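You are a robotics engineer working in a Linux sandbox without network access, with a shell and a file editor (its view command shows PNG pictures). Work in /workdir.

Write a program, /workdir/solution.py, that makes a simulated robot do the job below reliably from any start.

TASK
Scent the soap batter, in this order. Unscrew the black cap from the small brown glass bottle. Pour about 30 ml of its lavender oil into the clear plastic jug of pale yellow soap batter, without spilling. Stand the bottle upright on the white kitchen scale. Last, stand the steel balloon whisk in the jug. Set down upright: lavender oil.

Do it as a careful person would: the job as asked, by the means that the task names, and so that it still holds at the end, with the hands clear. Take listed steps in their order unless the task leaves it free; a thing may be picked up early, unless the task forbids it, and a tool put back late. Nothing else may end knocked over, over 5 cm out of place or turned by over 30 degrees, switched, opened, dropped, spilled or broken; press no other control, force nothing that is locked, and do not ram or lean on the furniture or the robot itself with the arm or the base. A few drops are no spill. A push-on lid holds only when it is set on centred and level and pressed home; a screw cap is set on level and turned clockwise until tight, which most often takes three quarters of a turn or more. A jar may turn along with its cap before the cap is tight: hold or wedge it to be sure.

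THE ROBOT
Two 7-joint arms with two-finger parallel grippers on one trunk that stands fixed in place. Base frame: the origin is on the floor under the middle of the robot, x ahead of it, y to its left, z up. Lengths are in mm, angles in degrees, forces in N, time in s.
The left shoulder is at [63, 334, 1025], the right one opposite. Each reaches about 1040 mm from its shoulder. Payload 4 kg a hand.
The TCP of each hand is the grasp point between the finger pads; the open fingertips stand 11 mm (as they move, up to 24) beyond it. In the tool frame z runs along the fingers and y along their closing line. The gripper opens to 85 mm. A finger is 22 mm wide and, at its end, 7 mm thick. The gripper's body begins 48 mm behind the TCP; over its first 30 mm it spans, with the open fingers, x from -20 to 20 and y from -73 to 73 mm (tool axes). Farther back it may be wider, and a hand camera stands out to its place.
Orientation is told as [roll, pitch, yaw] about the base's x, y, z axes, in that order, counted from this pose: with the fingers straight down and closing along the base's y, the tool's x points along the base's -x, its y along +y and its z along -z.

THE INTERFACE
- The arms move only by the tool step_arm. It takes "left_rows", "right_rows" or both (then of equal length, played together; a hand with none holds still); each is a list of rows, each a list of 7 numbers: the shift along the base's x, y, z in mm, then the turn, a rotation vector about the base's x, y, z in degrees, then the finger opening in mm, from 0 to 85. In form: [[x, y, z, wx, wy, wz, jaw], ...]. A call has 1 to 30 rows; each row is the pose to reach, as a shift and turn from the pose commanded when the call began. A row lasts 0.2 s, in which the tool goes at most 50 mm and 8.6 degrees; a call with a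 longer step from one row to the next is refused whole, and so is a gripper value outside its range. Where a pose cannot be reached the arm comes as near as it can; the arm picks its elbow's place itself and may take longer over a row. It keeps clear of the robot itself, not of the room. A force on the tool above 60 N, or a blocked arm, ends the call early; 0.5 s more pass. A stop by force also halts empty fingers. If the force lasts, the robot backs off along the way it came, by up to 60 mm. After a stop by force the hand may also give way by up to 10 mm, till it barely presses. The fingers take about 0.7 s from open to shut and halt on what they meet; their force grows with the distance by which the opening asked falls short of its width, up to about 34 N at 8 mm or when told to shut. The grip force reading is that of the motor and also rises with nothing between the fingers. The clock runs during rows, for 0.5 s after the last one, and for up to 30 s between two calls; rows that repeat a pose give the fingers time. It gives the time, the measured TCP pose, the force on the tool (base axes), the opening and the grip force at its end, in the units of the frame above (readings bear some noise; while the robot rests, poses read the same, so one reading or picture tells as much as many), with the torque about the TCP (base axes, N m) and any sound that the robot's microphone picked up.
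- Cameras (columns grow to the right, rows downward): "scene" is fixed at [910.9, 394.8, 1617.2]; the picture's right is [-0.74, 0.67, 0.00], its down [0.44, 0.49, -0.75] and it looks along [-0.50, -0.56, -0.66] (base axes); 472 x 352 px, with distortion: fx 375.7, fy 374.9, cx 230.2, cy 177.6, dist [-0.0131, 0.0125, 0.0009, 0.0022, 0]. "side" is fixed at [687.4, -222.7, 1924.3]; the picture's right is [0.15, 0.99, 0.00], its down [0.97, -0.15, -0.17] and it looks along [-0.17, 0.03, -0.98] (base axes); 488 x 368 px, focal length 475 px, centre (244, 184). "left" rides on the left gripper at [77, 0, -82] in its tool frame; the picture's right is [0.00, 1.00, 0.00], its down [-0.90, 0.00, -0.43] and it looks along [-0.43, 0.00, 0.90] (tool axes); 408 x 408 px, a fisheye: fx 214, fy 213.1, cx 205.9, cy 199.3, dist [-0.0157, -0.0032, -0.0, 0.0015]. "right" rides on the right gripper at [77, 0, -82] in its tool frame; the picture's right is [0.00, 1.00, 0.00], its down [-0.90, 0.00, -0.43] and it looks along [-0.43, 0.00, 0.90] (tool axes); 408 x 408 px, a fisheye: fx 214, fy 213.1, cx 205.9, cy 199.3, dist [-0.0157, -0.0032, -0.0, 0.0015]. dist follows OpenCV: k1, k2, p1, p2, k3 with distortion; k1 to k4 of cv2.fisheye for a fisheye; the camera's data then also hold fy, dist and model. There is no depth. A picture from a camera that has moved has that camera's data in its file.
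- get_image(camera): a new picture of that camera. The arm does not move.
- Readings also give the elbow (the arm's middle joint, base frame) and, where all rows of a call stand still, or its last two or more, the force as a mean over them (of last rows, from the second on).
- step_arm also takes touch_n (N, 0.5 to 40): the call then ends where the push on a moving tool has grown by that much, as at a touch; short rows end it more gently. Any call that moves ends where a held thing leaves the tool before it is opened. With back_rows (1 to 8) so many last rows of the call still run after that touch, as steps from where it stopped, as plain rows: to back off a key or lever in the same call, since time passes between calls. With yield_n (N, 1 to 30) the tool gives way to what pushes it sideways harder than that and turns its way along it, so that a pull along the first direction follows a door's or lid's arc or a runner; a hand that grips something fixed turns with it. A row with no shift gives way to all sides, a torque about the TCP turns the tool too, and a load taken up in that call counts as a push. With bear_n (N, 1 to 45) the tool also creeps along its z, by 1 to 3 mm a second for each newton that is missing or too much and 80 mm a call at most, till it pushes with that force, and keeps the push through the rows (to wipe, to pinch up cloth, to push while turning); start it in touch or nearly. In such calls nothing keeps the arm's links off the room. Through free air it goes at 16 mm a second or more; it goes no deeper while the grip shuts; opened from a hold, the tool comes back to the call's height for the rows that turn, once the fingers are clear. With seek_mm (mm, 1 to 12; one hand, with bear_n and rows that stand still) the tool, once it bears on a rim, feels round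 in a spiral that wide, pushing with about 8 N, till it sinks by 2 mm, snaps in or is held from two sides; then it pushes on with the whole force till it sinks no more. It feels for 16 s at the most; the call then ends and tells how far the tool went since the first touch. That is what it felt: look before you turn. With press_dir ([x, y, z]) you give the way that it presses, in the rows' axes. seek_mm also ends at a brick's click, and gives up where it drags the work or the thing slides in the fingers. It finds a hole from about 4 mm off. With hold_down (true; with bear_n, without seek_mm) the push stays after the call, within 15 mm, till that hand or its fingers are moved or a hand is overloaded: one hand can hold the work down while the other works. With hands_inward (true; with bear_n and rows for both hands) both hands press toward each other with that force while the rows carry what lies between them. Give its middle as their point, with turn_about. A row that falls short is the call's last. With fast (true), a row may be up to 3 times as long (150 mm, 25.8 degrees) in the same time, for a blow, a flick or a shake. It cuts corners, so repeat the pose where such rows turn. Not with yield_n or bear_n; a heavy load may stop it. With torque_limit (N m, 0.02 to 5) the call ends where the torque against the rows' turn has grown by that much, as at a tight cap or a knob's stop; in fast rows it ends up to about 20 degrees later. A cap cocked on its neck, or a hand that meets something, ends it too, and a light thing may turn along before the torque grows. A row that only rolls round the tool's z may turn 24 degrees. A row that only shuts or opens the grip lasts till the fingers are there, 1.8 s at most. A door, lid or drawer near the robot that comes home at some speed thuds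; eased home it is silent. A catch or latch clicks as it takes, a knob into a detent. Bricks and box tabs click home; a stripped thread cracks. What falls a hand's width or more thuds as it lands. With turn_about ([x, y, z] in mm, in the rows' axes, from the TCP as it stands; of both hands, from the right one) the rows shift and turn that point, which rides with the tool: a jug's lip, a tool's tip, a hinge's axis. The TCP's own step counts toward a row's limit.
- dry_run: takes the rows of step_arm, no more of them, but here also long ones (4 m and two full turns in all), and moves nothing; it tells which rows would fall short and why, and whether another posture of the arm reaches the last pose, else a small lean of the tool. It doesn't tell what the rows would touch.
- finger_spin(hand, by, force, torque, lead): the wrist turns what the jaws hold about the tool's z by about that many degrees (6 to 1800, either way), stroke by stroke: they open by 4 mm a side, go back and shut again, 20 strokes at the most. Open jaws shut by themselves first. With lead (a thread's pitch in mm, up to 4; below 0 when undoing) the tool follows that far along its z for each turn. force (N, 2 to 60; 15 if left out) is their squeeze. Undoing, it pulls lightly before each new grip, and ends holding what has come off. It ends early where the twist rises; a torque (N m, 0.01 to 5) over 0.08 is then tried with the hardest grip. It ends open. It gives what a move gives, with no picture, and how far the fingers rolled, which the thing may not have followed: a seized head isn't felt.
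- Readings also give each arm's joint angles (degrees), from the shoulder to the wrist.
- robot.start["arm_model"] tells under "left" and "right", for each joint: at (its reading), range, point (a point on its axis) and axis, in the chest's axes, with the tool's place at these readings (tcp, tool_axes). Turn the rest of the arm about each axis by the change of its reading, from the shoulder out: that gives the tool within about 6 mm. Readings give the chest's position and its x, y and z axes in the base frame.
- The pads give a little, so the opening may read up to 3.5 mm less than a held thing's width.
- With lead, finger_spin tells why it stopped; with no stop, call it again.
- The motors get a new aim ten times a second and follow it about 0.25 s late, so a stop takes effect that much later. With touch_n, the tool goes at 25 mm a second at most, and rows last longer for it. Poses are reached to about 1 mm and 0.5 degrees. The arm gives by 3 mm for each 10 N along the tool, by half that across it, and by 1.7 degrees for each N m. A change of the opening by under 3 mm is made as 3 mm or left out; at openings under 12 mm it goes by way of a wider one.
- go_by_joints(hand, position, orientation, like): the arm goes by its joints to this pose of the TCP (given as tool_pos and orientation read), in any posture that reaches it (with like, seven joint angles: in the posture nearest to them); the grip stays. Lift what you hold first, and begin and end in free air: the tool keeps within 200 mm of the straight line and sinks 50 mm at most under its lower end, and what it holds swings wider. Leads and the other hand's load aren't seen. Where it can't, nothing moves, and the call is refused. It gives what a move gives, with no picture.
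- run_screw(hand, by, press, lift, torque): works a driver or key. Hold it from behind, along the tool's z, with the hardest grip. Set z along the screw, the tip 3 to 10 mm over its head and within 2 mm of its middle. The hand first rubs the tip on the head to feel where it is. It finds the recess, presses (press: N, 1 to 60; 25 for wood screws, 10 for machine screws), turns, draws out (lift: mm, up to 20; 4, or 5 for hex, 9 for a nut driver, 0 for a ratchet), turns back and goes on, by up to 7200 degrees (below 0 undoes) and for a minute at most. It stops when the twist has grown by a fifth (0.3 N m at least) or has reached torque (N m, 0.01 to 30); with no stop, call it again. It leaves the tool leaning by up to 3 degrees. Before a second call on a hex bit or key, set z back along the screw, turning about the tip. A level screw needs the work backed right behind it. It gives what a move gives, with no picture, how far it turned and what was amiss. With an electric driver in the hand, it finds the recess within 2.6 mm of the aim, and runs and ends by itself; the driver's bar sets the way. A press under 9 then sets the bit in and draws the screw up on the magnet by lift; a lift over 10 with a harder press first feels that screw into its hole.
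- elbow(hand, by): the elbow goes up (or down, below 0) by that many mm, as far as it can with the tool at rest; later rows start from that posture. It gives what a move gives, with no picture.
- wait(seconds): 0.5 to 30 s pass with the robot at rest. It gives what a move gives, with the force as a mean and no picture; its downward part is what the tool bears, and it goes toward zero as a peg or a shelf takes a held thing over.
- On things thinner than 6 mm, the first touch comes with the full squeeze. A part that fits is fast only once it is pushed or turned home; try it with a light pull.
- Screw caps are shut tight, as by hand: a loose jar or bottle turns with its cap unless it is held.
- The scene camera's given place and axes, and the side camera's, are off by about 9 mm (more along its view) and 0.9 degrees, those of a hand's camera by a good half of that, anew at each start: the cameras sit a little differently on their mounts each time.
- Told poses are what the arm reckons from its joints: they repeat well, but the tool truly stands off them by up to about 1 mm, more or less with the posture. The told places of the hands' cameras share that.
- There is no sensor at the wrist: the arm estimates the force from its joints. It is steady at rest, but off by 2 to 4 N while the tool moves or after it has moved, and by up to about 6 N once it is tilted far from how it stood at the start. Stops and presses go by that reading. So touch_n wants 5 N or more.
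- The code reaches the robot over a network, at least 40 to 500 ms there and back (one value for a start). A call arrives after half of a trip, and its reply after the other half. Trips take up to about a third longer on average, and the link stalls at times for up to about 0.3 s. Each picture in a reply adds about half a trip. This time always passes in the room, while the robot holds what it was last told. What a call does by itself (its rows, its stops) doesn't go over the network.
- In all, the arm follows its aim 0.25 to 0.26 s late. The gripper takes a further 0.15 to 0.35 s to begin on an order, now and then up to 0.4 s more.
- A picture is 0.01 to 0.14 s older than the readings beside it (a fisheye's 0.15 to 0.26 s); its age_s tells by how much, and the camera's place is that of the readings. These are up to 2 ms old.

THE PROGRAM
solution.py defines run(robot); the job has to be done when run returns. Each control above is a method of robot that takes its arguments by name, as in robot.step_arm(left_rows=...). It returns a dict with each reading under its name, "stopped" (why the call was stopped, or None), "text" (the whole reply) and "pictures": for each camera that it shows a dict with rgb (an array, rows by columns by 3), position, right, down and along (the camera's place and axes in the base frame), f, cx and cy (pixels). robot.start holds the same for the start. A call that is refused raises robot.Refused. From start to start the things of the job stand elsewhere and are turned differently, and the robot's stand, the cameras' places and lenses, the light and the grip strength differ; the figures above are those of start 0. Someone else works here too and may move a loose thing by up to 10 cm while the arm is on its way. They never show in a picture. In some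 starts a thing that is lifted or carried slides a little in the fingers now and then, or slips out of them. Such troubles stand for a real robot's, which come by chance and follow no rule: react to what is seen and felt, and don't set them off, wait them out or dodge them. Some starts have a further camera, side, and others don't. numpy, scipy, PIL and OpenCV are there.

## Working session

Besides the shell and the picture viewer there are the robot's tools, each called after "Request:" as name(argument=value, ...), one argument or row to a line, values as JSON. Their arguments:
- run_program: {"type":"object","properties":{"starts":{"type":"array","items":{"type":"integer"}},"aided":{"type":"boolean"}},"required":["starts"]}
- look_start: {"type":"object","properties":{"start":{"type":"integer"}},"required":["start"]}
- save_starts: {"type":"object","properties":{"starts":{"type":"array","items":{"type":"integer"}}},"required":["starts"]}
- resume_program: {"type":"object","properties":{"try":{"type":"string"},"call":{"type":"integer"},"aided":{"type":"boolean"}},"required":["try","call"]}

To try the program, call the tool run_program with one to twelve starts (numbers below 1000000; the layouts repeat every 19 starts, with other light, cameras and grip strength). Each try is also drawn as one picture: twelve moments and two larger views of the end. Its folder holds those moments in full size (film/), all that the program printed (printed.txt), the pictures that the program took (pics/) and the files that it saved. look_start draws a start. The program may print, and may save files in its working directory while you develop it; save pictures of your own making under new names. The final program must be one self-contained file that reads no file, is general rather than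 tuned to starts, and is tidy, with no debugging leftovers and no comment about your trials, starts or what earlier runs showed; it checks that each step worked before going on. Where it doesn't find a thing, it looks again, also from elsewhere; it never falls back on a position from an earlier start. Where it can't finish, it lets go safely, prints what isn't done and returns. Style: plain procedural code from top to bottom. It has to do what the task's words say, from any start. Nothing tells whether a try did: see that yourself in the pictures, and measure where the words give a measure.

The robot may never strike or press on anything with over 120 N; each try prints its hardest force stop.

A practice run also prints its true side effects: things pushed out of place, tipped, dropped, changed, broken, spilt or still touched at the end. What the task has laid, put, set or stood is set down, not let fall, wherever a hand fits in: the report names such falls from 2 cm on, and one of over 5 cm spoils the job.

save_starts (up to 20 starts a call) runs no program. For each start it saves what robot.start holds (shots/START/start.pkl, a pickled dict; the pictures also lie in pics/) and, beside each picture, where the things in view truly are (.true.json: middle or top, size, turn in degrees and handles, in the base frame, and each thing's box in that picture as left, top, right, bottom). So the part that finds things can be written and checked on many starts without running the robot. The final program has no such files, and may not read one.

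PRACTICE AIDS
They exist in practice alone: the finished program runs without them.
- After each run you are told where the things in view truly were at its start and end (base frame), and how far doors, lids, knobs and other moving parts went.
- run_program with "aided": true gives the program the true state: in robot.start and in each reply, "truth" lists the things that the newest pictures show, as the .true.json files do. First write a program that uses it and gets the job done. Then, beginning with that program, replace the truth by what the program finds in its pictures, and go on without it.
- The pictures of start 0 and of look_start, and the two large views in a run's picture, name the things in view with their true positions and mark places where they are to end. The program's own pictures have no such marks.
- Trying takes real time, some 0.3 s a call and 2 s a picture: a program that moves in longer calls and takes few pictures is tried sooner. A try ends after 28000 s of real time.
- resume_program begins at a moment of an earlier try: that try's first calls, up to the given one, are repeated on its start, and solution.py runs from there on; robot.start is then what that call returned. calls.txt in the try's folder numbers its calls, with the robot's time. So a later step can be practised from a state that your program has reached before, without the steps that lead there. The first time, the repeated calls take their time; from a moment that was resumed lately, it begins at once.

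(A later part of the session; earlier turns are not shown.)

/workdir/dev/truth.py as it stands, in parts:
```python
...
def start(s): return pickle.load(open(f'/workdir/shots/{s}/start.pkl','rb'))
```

View /workdir/dev/m_scene0.png

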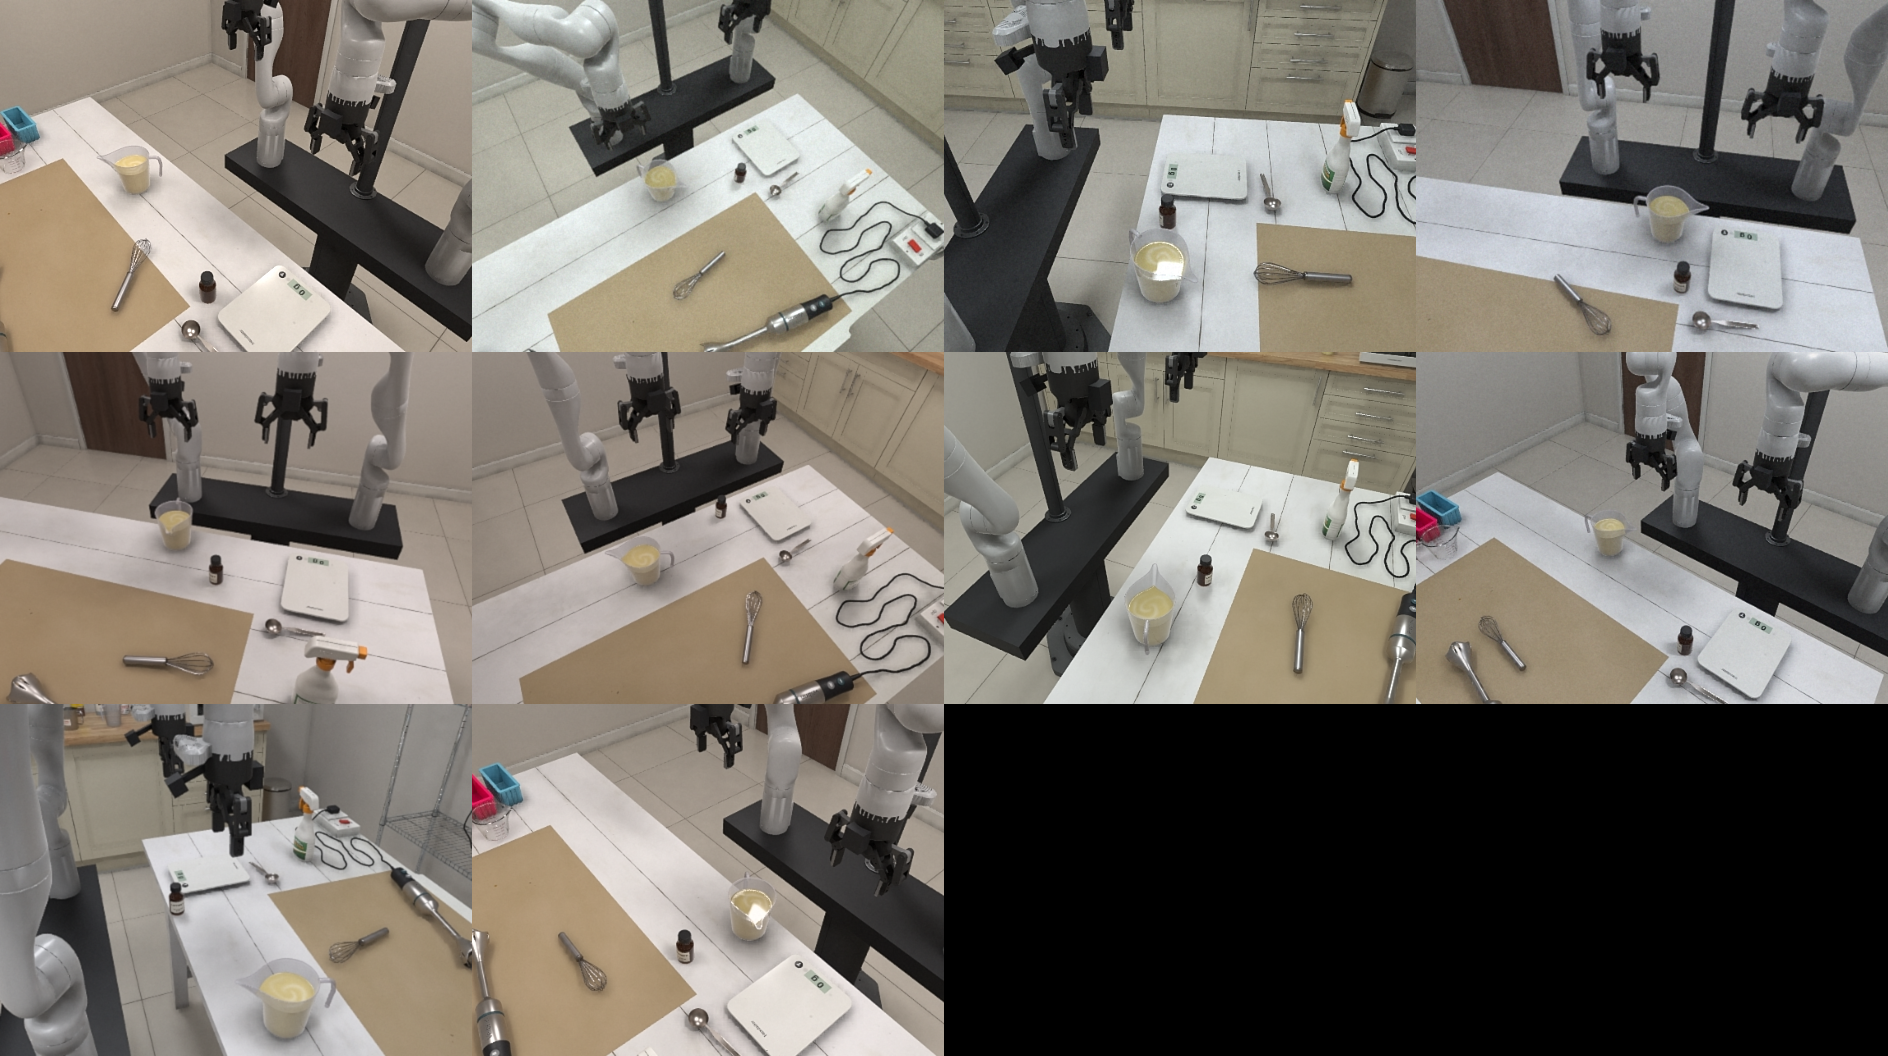

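View /workdir/dev/m_side0.png

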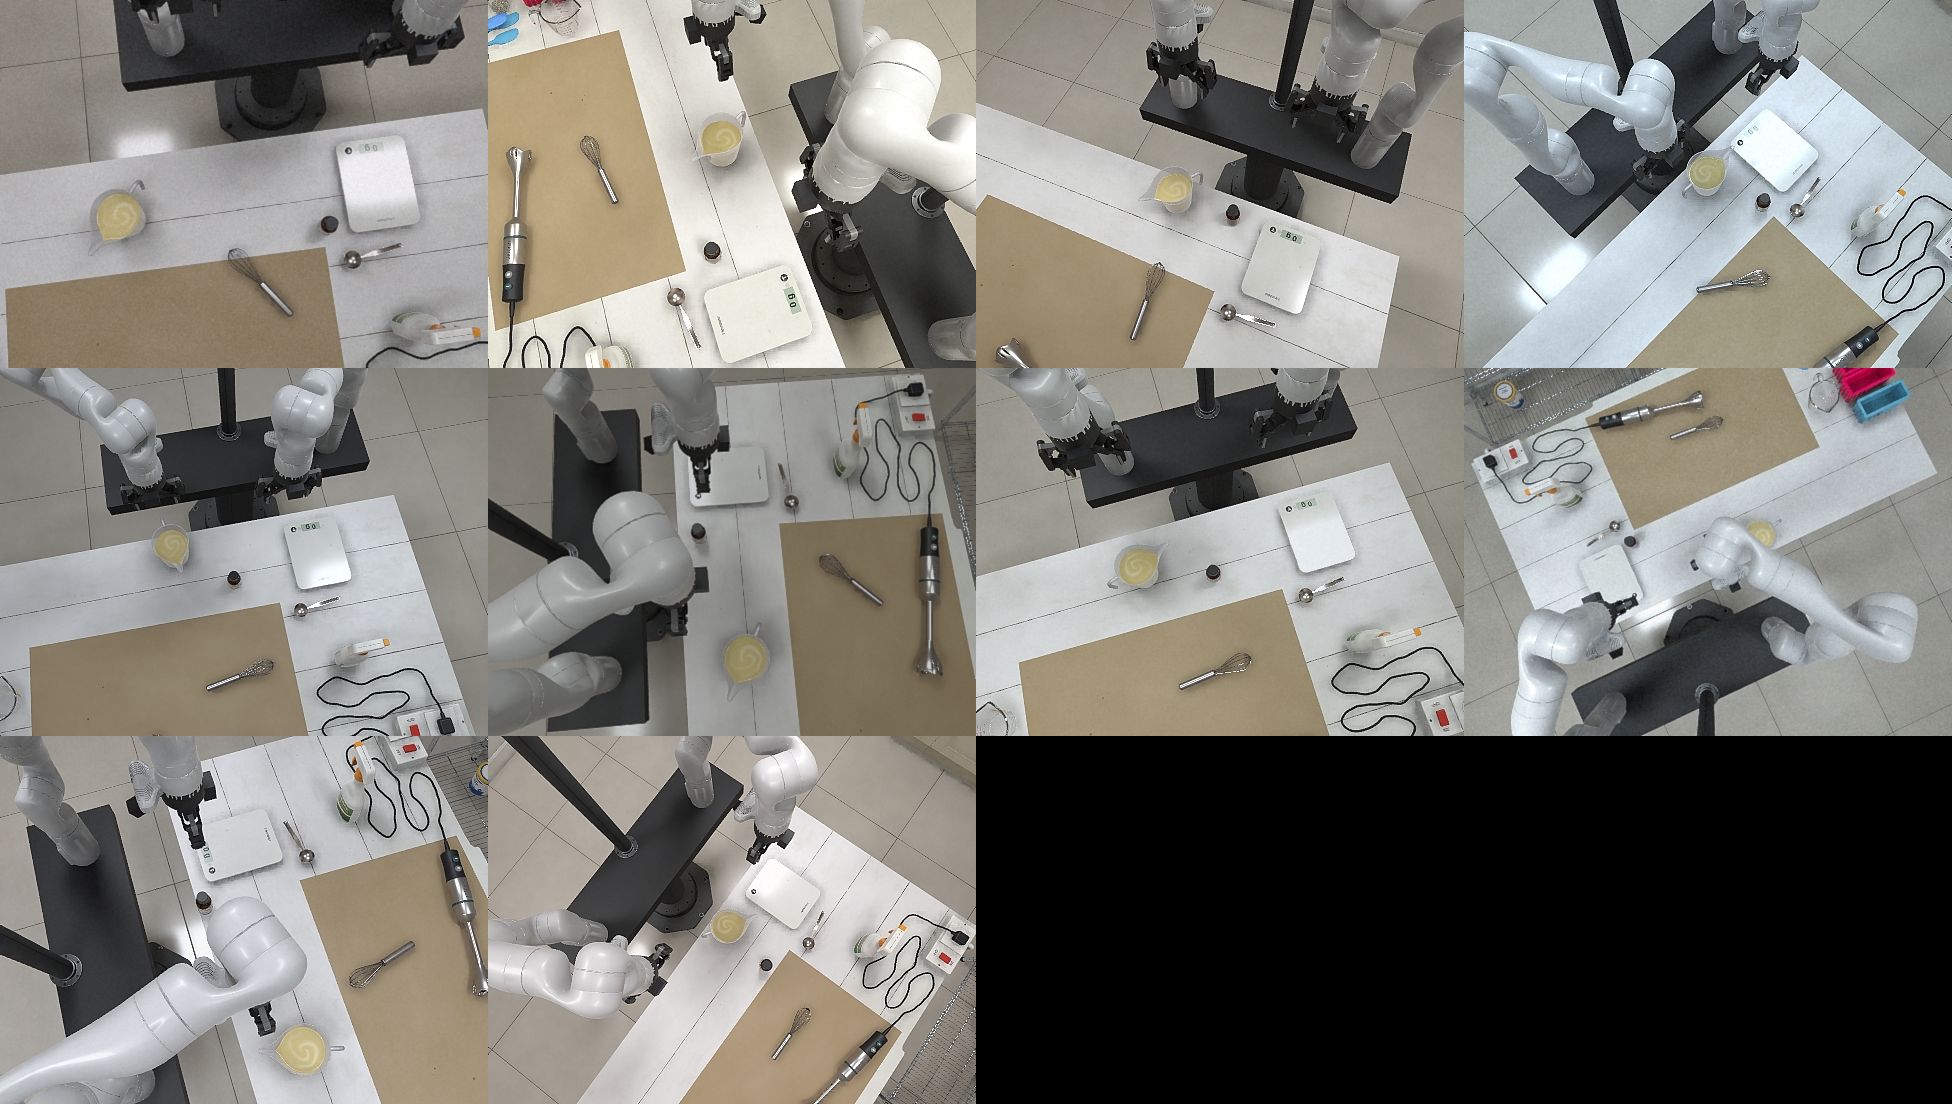

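View /workdir/dev/m_side1.png

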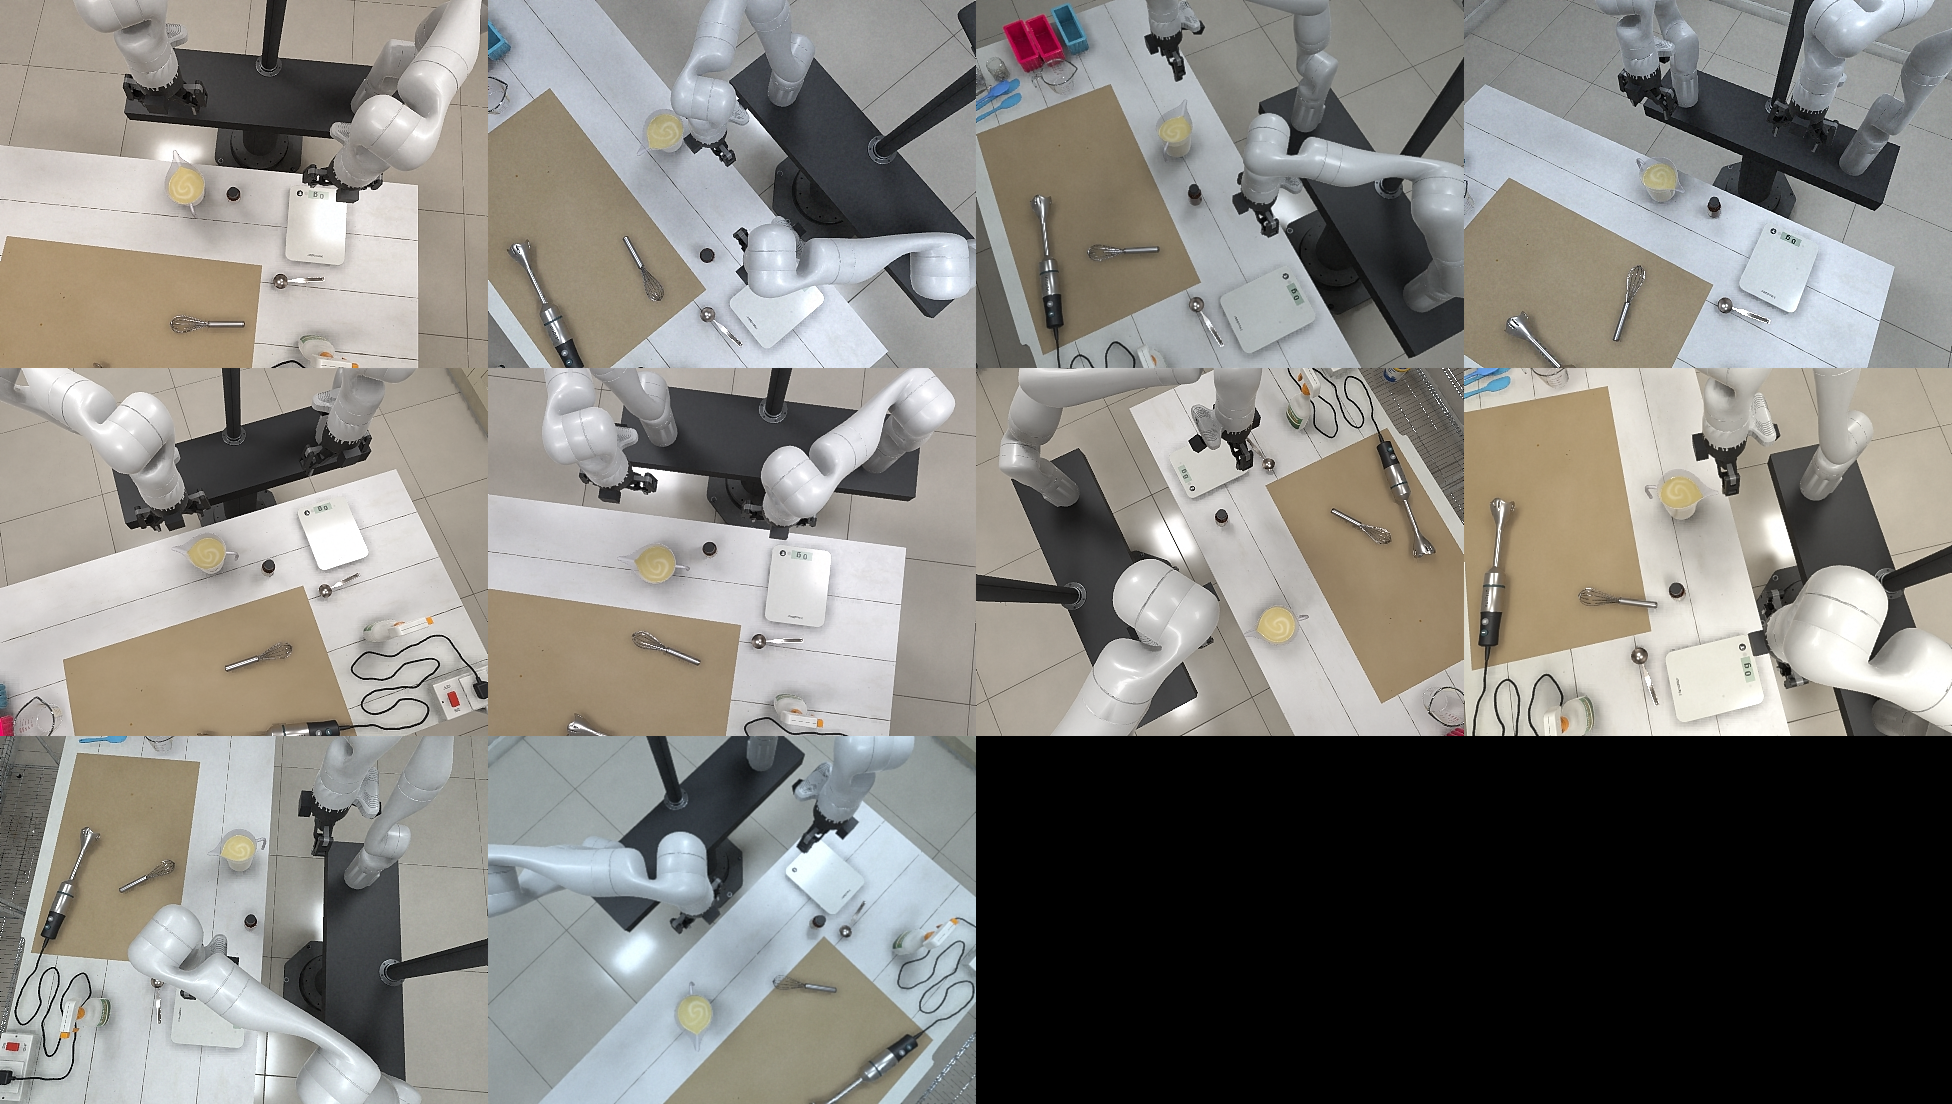

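```bash
cd /workdir && cat > dev/lib0.py <<'E'
import numpy as np, cv2, pickle, time
from scipy.spatial.transform import Rotation as Rot
DOWN = np.diag([-1.0, 1.0, -1.0])
S = {}
def rv(v): return Rot.from_rotvec(np.asarray(v,float), degrees=True).as_matrix()
def to_rv(R): return Rot.from_matrix(R).as_rotvec(degrees=True)
def from_rpy(o): return Rot.from_euler('xyz', o, degrees=True).as_matrix() @ DOWN
def to_rpy(R): return Rot.from_matrix(R @ DOWN).as_euler('xyz', degrees=True)
def side_R(az, pitch):
    a,p=np.radians([az,pitch]); z=np.array([np.cos(a)*np.cos(p),np.sin(a)*np.cos(p),-np.sin(p)])
    x=np.array([np.cos(a)*np.sin(p),np.sin(a)*np.sin(p),np.cos(p)])
    return np.column_stack([x,np.cross(z,x),z])
def init(robot):
    S['robot']=robot; S['r']=robot.start; S['jaw']={h:(85.0 if robot.start[h+'_finger_force']<5 else 0.0) for h in('left','right')}; S['pics']=[]
def note(r):
    S['r']={**S['r'],**r}
    if r.get('stopped'): print('STOPPED',r['stopped'])
    return r
def pose(h): return np.array(S['r'][h+'_tool_pos']), from_rpy(S['r'][h+'_orientation'])
def show(h,tag=''):
    r=S['r']; print(tag,h,'t',r['time'],r[h+'_tool_pos'],r[h+'_orientation'],'F',r[h+'_force'],'M',r[h+'_moment'],'w',r[h+'_gripper_width'],r[h+'_finger_force'],'q',r[h+'_joint angles'])
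def move(h,p=None,R=None,jaw=None,v=40,w=8,**kw):
    if jaw is not None: S['jaw'][h]=jaw
    p0,R0=pose(h)
    p=p0 if p is None else np.asarray(p,float); R=R0 if R is None else R
    d=p-p0; t=to_rv(R@R0.T)
    n=max(1,int(np.ceil(max(np.linalg.norm(d)/v,np.linalg.norm(t)/w))))
    k=0
    while k<n:
        m=min(30,n-k)
        rows=[[*map(float,d*i/n),*map(float,t*i/n),float(S['jaw'][h])] for i in range(1,m+1)]
        r=note(S['robot'].step_arm(**{h+'_rows':rows},**kw)); k+=m
        if r['stopped']: break
    return r
def gbj(h,p,R,like=None):
    kw={} if like is None else {'like':[float(a) for a in like]}
    return note(S['robot'].go_by_joints(hand=h,position=[float(a) for a in p],orientation=[float(a) for a in to_rpy(R)],**kw))
def pic(c,tag=''):
    r=S['robot'].get_image(camera=c); p=r['pictures'][c]
    S['pics'].append(dict(p,cam=c,tag=tag,truth=r.get('truth'),state={k:v for k,v in S['r'].items() if k not in('pictures','text','truth','arm_model')}))
    if r.get('truth'): S['r']['truth']=r['truth']
    return p
def dump(): pickle.dump(S['pics'],open('pics.pkl','wb'))
def tr(name,r=None):
    for t in (r or S['robot'].start)['truth']:
        if t['name']==name: return t
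E
cat > dev/e1.py <<'E'
def run(robot):
    init(robot)
    print(robot.start['truth'])
    b=np.array(tr('lavender oil bottle')['centre']); j=np.array(tr('plastic funnel jug')['centre']); w=np.array(tr('large balloon whisk')['centre']); s=np.array(tr('kitchen scale pan')['top'])
    r=move('left',[b[0],b[1],1000],DOWN); print({k:v for k,v in r.items() if k not in('pictures','truth')}, list(r['pictures']))
    r=robot.get_image(camera='left'); print({k:v for k,v in r.items() if k not in('pictures',)})
    pic('left','b1000')
    move('left',[b[0],b[1],925],DOWN); pic('left','b925')
    move('left',[b[0]-60,b[1],925],DOWN); pic('left','b925b')
    move('left',[s[0]-80,s[1],925],DOWN); pic('left','scale')
    move('right',[j[0],j[1],1050],DOWN); pic('right','jug')
    move('right',[j[0],j[1],970],DOWN); pic('right','jug')
    move('right',[w[0],w[1],970],DOWN); pic('right','whisk')
    move('right',[w[0],w[1],900],DOWN); pic('right','whisk'); show('right')
    move('right',[500,-200,1100],DOWN)
    move('left',[500,100,1050],DOWN,jaw=29)
    print(robot.dry_run(right_rows=[[0,0,0,*to_rv(side_R(90,0)@DOWN.T),85]])['text'])
    r=gbj('right',[500,-80,1080],side_R(90,0)); print(r['text']); pic('right','gripper side'); pic('scene')
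    move('left',None,from_rpy([0,0,90])); show('left'); pic('right','gripper');pic('left')
    move('left',None,None,jaw=85); pic('right','gripper');pic('left')
    move('left',None,None,jaw=0); pic('right','gripper');pic('left')
    dump()
E
cat dev/lib0.py dev/e1.py > solution.py
```

```text
(no output)
```

Request:
run_program(
  starts=[0],
  aided=true,
)

```text
start 0: the program ran to its end; ended at 43 s after 32 calls; force stops 0; side effects: none; picture: runs/002_start0/film.png
truly, at the start (base frame, mm): lavender oil bottle middle [614.0, -8.0, 842.0], turned -10.0 degrees; plastic funnel jug middle [536.0, -471.0, 860.0], turned 142.0 degrees; kitchen scale pan top [548.0, 130.0, 818.0], turned -90.0 degrees; large balloon whisk middle [719.0, -181.0, 817.0], turned -144.0 degrees; kitchen scale tare button middle [444.0, 75.0, 819.0], slid to -0.0 (shut 0.0, open 2.0); kitchen scale middle [530.0, 130.0, 809.0], turned -90.0 degrees; lavender oil bottle cap middle [614.0, -8.0, 880.0], turned -10.0 degrees
truly, at the end (base frame, mm): lavender oil bottle middle [614.0, -8.0, 842.0], turned -10.0 degrees; plastic funnel jug middle [536.0, -471.0, 860.0], turned 142.0 degrees; kitchen scale pan top [548.0, 130.0, 818.0], turned -90.0 degrees; large balloon whisk middle [719.0, -181.0, 817.0], turned -144.0 degrees; lavender oil bottle cap middle [614.0, -8.0, 880.0], turned -10.0 degrees; kitchen scale tare button middle [444.0, 75.0, 819.0], slid to -0.0 (shut 0.0, open 2.0); kitchen scale middle [530.0, 130.0, 809.0], turned -90.0 degrees; steel measuring tablespoon middle [692.0, 89.0, 804.0], turned -82.0 degrees; alcohol spray bottle trigger middle [860.0, 180.0, 980.0], turned to -0.0 degrees (shut 0.0, open 20.0); alcohol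 spray bottle middle [860.0, 150.0, 912.0], turned -90.0 degrees
truly, parts that move: kitchen scale tare button slides from 0 (shut) to 2 (open) mm: -0 at the start, -0 to -0 on the way, -0 at the end; alcohol spray bottle trigger turns from 0 (shut) to 20 (open) degrees: -0 at the start, -0 to -0 on the way, -0 at the end; mixing disc turns from 0 (shut) to 360 (open) degrees: -0 at the start, -0 to -0 on the way, -0 at the end; turbo button slides from 0 (shut) to 2 (open) mm: -0 at the start, -0 to -0 on the way, -0 at the end; blend button slides from 0 (shut) to 2 (open) mm: -0 at the start, -0 to -0 on the way, -0 at the end
[548.0, 130.0, 818.0], 'size': [146.0, 140.0], 'yaw': -90.0}, {'name': 'large balloon whisk', 'centre': [719.0, -181.0, 817.0], 'size': [206.0, 46.0, 47.0], 'yaw': -144.0, 'tilt': 5, 'foot_top_z': [785.0, 849.0]}, {'name': 'lavender oil bottle cap', 'centre': [614.0, -8.0, 880.0], 'size': [29.0, 28.0, 15.0], 'yaw': -10.0, 'tilt': 0, 'foot_top_z': [873.0, 888.0]}, {'name': 'steel measuring tablespoon', 'centre': [692.0, 89.0, 804.0], 'size': [150.0, 42.0, 20.0], 'yaw': -82.0, 'tilt': 8, 'foot_top_z': [783.0, 824.0]}, {'name': 'kitchen scale', 'centre': [530.0, 130.0, 809.0], 'size': [170.0, 220.0, 18.0], 'yaw': -90.0, 'tilt': 0, 'foot_top_z': [800.0, 818.0]}, {'name': 'kitchen scale tare button', 'centre': [444.0, 75.0, 819.0], 'handles': [[444.0, 75.0, 821.0]], 'moves': 'slides', 'axis': [0.0, 0.0, -1.0], 'now': -0.0, 'shut_open': [0.0, 2.0]}, {'name': 'alcohol spray bottle', 'centre': [860.0, 150.0, 912.0], 'size': [99.0, 52.0, 225.0], 'yaw': -90.0, 'tilt': 0, 'foot_top_z': [800.0, 1025.0]}, {'name': 'alcohol spray bottle trigger', 'centre': [860.0, 180.0, 980.0], 'handles': [[860.0, 187.0, 975.0]], 'moves': 'turns', 'axis': [-1.0, 0.0, 0.0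], 'pivot': [860.0, 176.0, 1003.0], 'now': -0.0, 'shut_open': [0.0, 20.0]}]}
 right t 21.6 [719.1, -181.4, 900.2] [0.0, 0.1, -0.1] F [1.3, -0.6, -1.4] M [0.04, 0.33, -0.13] w 85.1 0.1 q [175.3, -73.5, 95.7, 37.2, 75.4, 99.8, 147.0]
every row is in reach
solution.py:64: UserWarning: Gimbal lock detected. Setting third angle to zero since it is not possible to uniquely determine all angles.
  r=gbj('right',[500,-80,1080],side_R(90,0)); print(r['text']); pic('right','gripper side'); pic('scene')
time: 32.4
left_tool_pos: [499.5, 100.2, 1049.8]
left_orientation: [0.2, 0.2, 0.1]
left_force: [-1.1, 1.6, 1.5]
left_moment: [-0.3, -0.08, -0.22]
left_gripper_width: 28.9
left_finger_force: 0.0
left_joint angles: [25.5, 26.4, -3.5, 71.5, 1.7, 82.5, 151.1]
left_elbow: [231.1, 255.1, 1402.0]
right_tool_pos: [499.4, -80.1, 1079.7]
right_orientation: [155.8, 90.0, 65.6]
right_force: [1.8, 0.6, 0.1]
right_moment: [-0.34, -0.31, 0.48]
right_gripper_width: 85.1
right_finger_force: 0.0
right_joint angles: [132.2, -60.4, 116.2, 108.5, -53.2, 51.4, 131.9]
right_elbow: [315.0, -589.1, 1236.9]
chest position: [-0.0, 0.1, 1024.9]
chest axes: [[1.0, 0.0, 0.0], [0.0, 1.0, 0.0], [0.0, 0.0, 1.0]]
 left t 36.6 [500.0, 100.1, 1049.6] [-0.2, 0.1, 90.1] F [-2.5, 0.5, -1.0] M [-0.24, -0.53, -0.19] w 28.9 0.1 q [36.6, 26.0, 15.2, 72.6, -6.7, 82.0, 68.0]
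```

```bash
cd /workdir; ls runs/002_start0 runs/002_start0/pics; cut -c1-1800 runs/002_start0/printed.txt | sed -n 2,3p; head -8 runs/002_start0/calls.txt; cat > dev/mont.py <<'E'
import sys
from PIL import Image
def mont(files,out,cols=4,scale=1,crop=None):
    ims=[Image.open(f) if isinstance(f,str) else Image.fromarray(f) for f in files]
    if crop: ims=[i.crop(crop) for i in ims]
    ims=[i.resize((int(i.width*scale),int(i.height*scale)),Image.BICUBIC) for i in ims]
    W=max(i.width for i in ims);H=max(i.height for i in ims)
    o=Image.new('RGB',(W*cols,H*((len(ims)+cols-1)//cols)))
    for j,i in enumerate(ims): o.paste(i,((j%cols)*W,(j//cols)*H))
    o.save(out)
if __name__=='__main__':
    mont(sys.argv[4:],sys.argv[1],int(sys.argv[2]),float(sys.argv[3]))
E
python3 -c "
import pickle,sys; sys.path.insert(0,'dev'); from mont import mont
P=pickle.load(open('runs/002_start0/pics.pkl','rb'))
mont([p['rgb'] for p in P[:8]],'dev/a.png',4,1.2); mont([p['rgb'] for p in P[8:]],'dev/b.png',4,1.1)"
```

```text
runs/002_start0:
calls.txt
film
film.png
pics
pics.pkl
printed.txt
solution.py

runs/002_start0/pics:
000_left.json
000_left.png
000_right.json
000_right.png
000_scene.json
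000_scene.png
000_side.json
000_side.png
002_left.json
002_left.png
003_left.json
003_left.png
005_left.json
005_left.png
008_left.json
008_left.png
010_left.json
010_left.png
013_right.json
013_right.png
015_right.json
015_right.png
018_right.json
018_right.png
020_right.json
020_right.png
027_right.json
027_right.png
028_scene.json
028_scene.png
030_right.json
030_right.png
031_left.json
031_left.png
034_right.json
034_right.png
035_left.json
035_left.png
037_right.json
037_right.png
038_left.json
038_left.png
{'stopped': None, 'text': "time: 2.3\nleft_tool_pos: [614.2, -7.9, 1000.3]\nleft_orientation: [0.0, 0.2, 0.1]\nleft_force: [-0.8, 1.2, 0.1]\nleft_moment: [-0.29, -0.07, 0.01]\nleft_gripper_width: 85.1\nleft_finger_force: 0.0\nleft_joint angles: [30.1, 53.5, -4.5, 30.3, 3.6, 96.4, 147.5]\nleft_elbow: [355.1, 165.0, 1275.2]\nright_tool_pos: [280.1, -251.0, 1246.0]\nright_orientation: [0.0, 0.0, 0.0]\nright_force: [0.6, 0.5, -0.6]\nright_moment: [-0.02, 0.12, 0.02]\nright_gripper_width: 85.1\nright_finger_force: 0.0\nright_joint angles: [80.6, -14.1, 41.2, 77.9, 10.0, 112.5, 143.6]\nright_elbow: [51.1, -428.0, 1434.1]\nleft joints allow a turn about the tool's z of: [30.0, -340.0]\nchest position: [-0.0, 0.1, 1024.9]\nchest axes: [[1.0, 0.0, 0.0], [0.0, 1.0, 0.0], [0.0, 0.0, 1.0]]", 'time': 2.3, 'left_tool_pos': [614.2, -7.9, 1000.3], 'left_orientation': [0.0, 0.2, 0.1], 'left_force': [-0.8, 1.2, 0.1], 'left_moment': [-0.29, -0.07, 0.01], 'left_gripper_width': 85.1, 'left_finger_force': 0.0, 'left_joint angles': [30.1, 53.5, -4.5, 30.3, 3.6, 96.4, 147.5], 'left_elbow': [355.1, 165.0, 1275.2], 'right_tool_pos': [280.1, -251.0, 1246.0], 'right_orientation': [0.0, 0.0, 0.0], 'right_force': [0.6, 0.5, -0.6], 'right_moment': [-0.02, 0.12, 0.02], 'right_gripper_width': 85.1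, 'right_finger_force': 0.0, 'right_joint angles': [80.6, -14.1, 41.2, 77.9, 10.0, 112.5, 143.6], 'right_elbow': [51.1, -428.0, 1434.1], "left joints allow a turn about the tool's z of": [30.0, -340.0], 'chest position': [-0.0, 0.1, 1024.9], 'chest axes': [[1.0, 0.0, 0.0], [0.0, 1.0, 0.0], [0.0, 0.0, 1.0]]} []
{'stopped': None, 'text': 'taken', 'taken': '', 'truth': [{'name': 'lavender oil bottle', 'centre': [614.0, -8.0, 842.0], 'size': [40.0, 40.0, 85.0], 'yaw': -10.0, 'tilt': 0, 'foot_top_z': [800.0, 885.0]}, {'name': 'plastic funnel jug', 'centre': [536.0, -471.0, 860.0], 'size': [193.0, 107.0, 120.0], 'yaw': 142.0, 'tilt': 0, 'foot_top_z': [800.0, 920.0], 'handles': [[465.0, -415.0, 880.0]]}, {'name': 'kitchen scale pan', 'top': [548.0, 130.0, 818.0], 'size': [146.0, 140.0], 'yaw': -90.0}, {'name': 'large balloon whisk', 'centre': [719.0, -181.0, 817.0], 'size': [206.0, 46.0, 47.0], 'yaw': -144.0, 'tilt': 5, 'foot_top_z': [785.0, 849.0]}, {'name': 'lavender oil bottle cap', 'centre': [614.0, -8.0, 880.0], 'size': [29.0, 28.0, 15.0], 'yaw': -10.0, 'tilt': 0, 'foot_top_z': [873.0, 888.0]}, {'name': 'steel measuring tablespoon', 'centre': [692.0, 89.0, 804.0], 'size': [150.0, 42.0, 20.0], 'yaw': -82.0, 'tilt': 8, 'foot_top_z': [783.0, 824.0]}, {'name': 'kitchen scale', 'centre': [530.0, 130.0, 809.0], 'size': [170.0, 220.0, 18.0], 'yaw': -90.0, 'tilt': 0, 'foot_top_z': [800.0, 818.0]}, {'name': 'kitchen scale tare button', 'centre': [444.0, 75.0, 819.0], 'handles': [[444.0, 75.0, 821.0]], 'moves': 'slides', 'axis': [0.0, 0.0, -1.0], 'now': -0.0, 'shut_open': [0.0, 2.0]}, {'name': 'alcohol spray bottle', 'centre': [860.0, 150.0, 912.0], 'size': [99.0, 52.0, 225.0], 'yaw': -90.0, 'tilt': 0, 'foot_top_z': [800.0, 1025.0]}, {'name': 'alcohol spray bottle trigger', 'centre':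 [860.0, 180.0, 980.0], 'handles': [[860.0, 187.0, 975.0]], 'moves': 'turns', 'axis': [-1.0, 0.0, 0.0], 'pivot': [860.0, 176.0, 1003.0], 'now': -0.0, 'shut_open': [0.0, 20.0]}]}
1 2.3 s step_arm
2 2.6 s get_image
3 3.1 s get_image
4 4.4 s step_arm
5 4.8 s get_image
6 6.1 s step_arm
7 6.4 s get_image
8 8.4 s step_arm
```

View /workdir/dev/a.png

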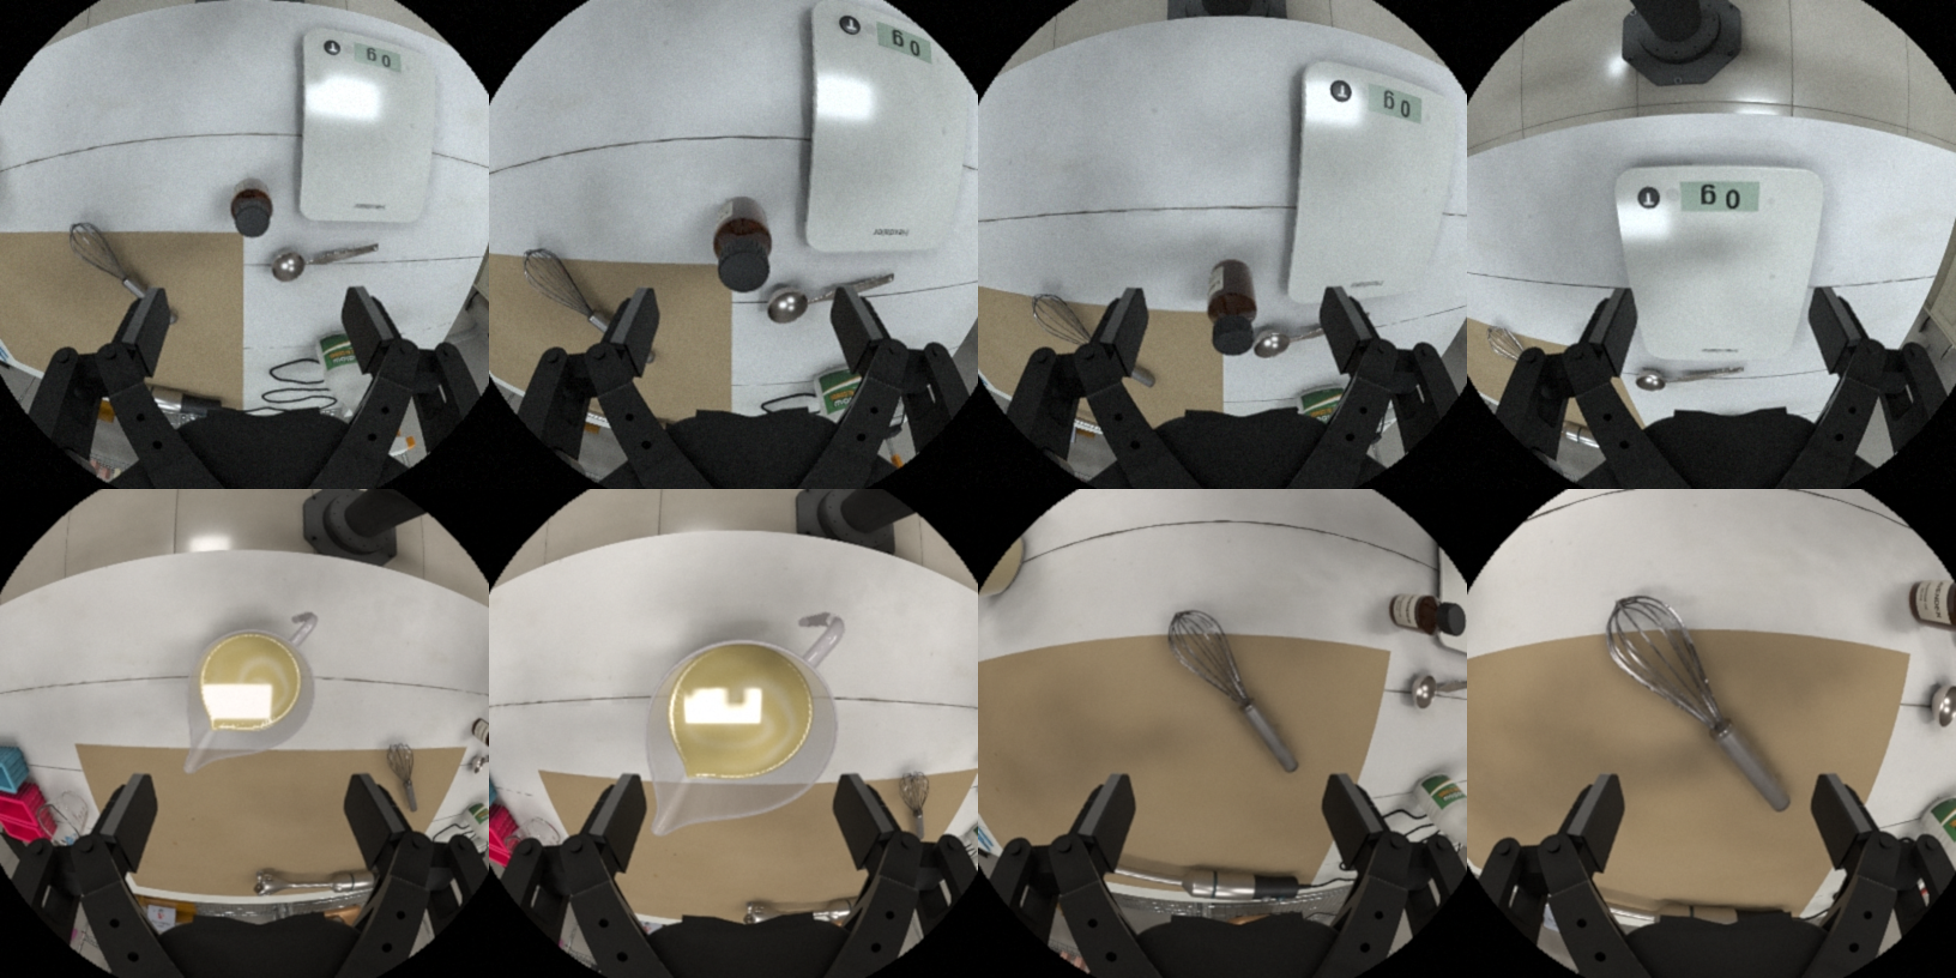

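View /workdir/dev/b.png

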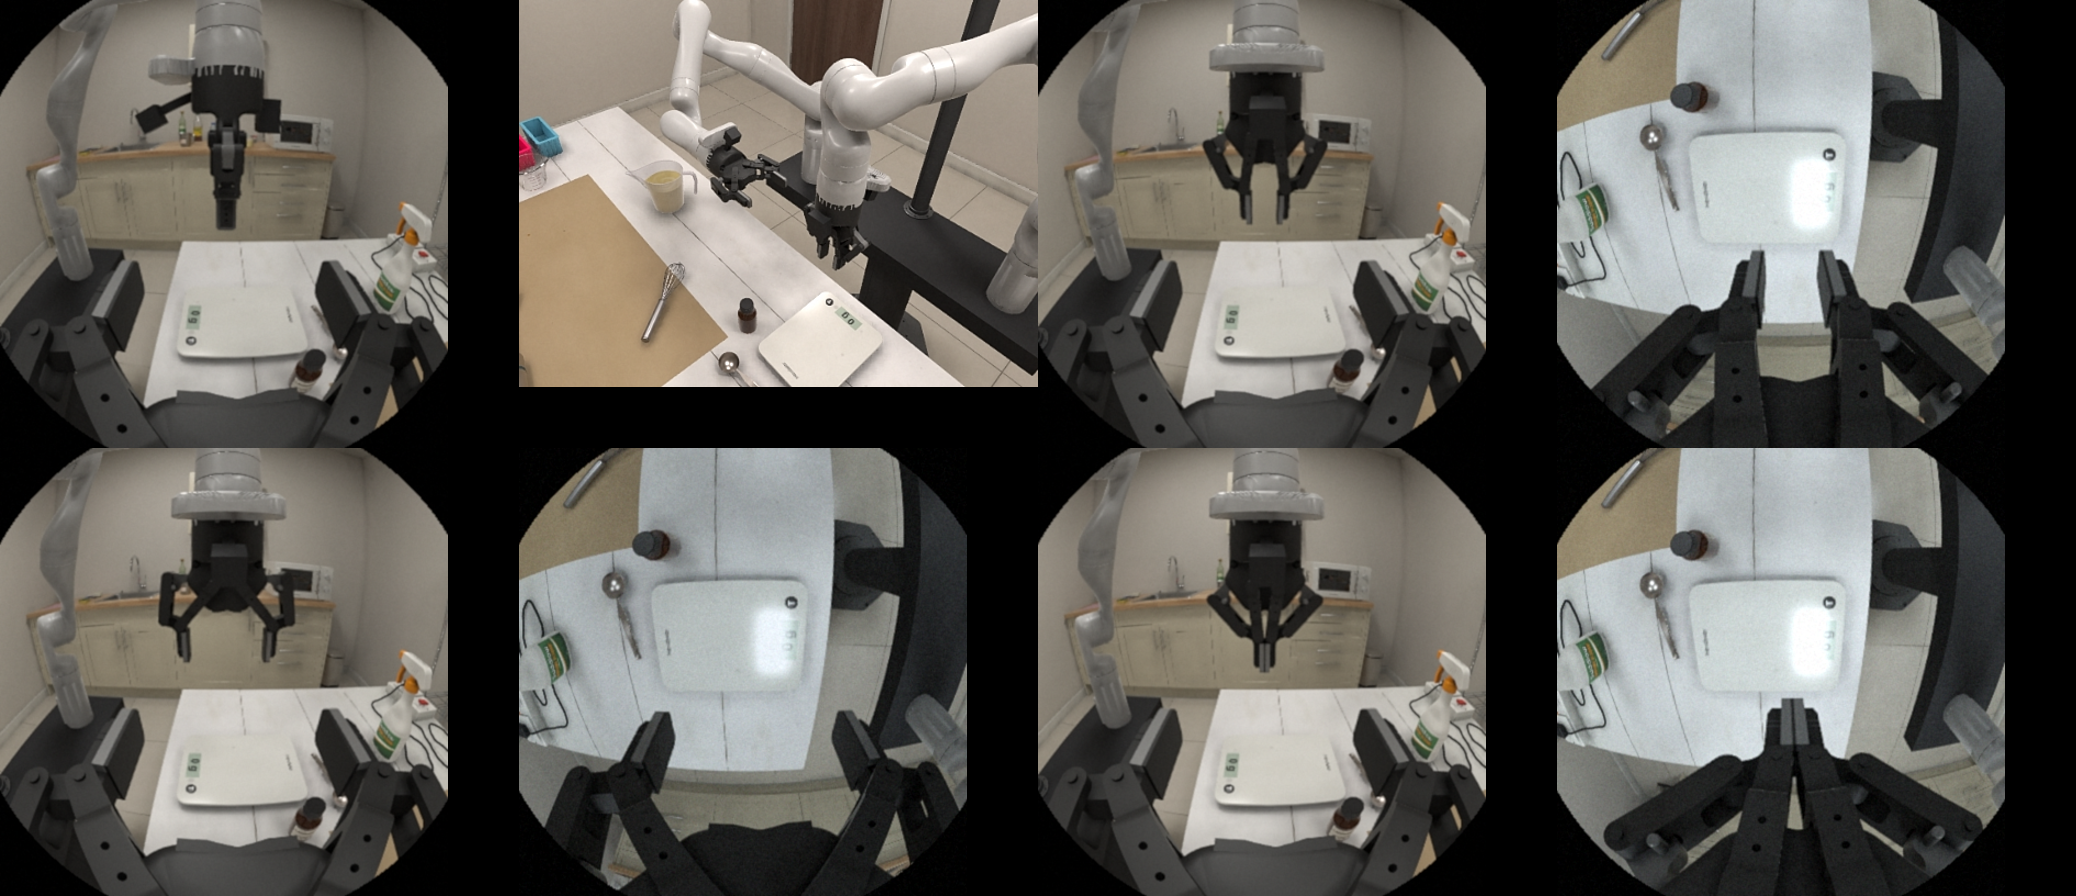

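```bash
cd /workdir && cat > dev/cam0.py <<'E'
import numpy as np, cv2
def project(c,P):
    P=np.asarray(P,float)-c['position']
    x,y,z=P@c['right'],P@c['down'],P@c['along']
    k=c.get('dist'); fy=c.get('fy',c['f'])
    if c.get('model')=='fisheye':
        r=np.hypot(x,y)+1e-9; t=np.arctan2(r,z); t2=t*t
        s=t*(1+t2*(k[0]+t2*(k[1]+t2*(k[2]+t2*k[3]))))/r
        u,v=x*s,y*s
    else:
        z=np.maximum(z,1e-3); u,v=x/z,y/z
        if k is not None:
            r2=np.minimum(u*u+v*v,2); s=1+r2*(k[0]+r2*(k[1]+r2*k[4]))
            u,v=u*s+2*k[2]*u*v+k[3]*(r2+2*u*u),v*s+k[2]*(r2+2*v*v)+2*k[3]*u*v
    return np.stack([c['f']*u+c['cx'],fy*v+c['cy']],-1)
def rect(c,o,a,b,ra,rb,res=0.5,grid=0,gamma=1):
    A,B=np.meshgrid(np.arange(ra[0],ra[1],res),np.arange(rb[0],rb[1],res))
    uv=project(c,np.array(o,float)+A[...,None]*np.array(a,float)+B[...,None]*np.array(b,float)).astype(np.float32)
    im=cv2.remap(c['rgb'],uv[...,0],uv[...,1],cv2.INTER_CUBIC)
    if gamma!=1: im=(255*(im/255.)**gamma).astype(np.uint8)
    if grid:
        ov=im.copy()
        for g in range(-1000,1000,grid):
            if ra[0]<=g<ra[1]:
                x=int(round((g-ra[0])/res)); cv2.line(ov,(x,0),(x,9999),(0,255,255),1); cv2.putText(im,str(g),(x+1,10),0,.33,(255,0,0));cv2.putText(ov,str(g),(x+1,10),0,.33,(255,0,0))
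            if rb[0]<=g<rb[1]:
                y=int(round((g-rb[0])/res)); cv2.line(ov,(0,y),(9999,y),(0,255,255),1); cv2.putText(im,str(g),(0,y-1),0,.33,(255,0,0));cv2.putText(ov,str(g),(0,y-1),0,.33,(255,0,0))
        im=cv2.addWeighted(im,.75,ov,.25,0)
    return im
E
python3 -c "
import pickle,sys; sys.path.insert(0,'dev'); from mont import mont; from cam0 import *
P=pickle.load(open('runs/002_start0/pics.pkl','rb'))
ims=[rect(P[i],P[i]['state']['left_tool_pos'],[-1,0,0],[0,0,-1],(-100,120),(-220,40),0.4,20,.7) for i in (8,10,12)]
mont(ims,'dev/a.png',3)"
```

```text
(no output)
```

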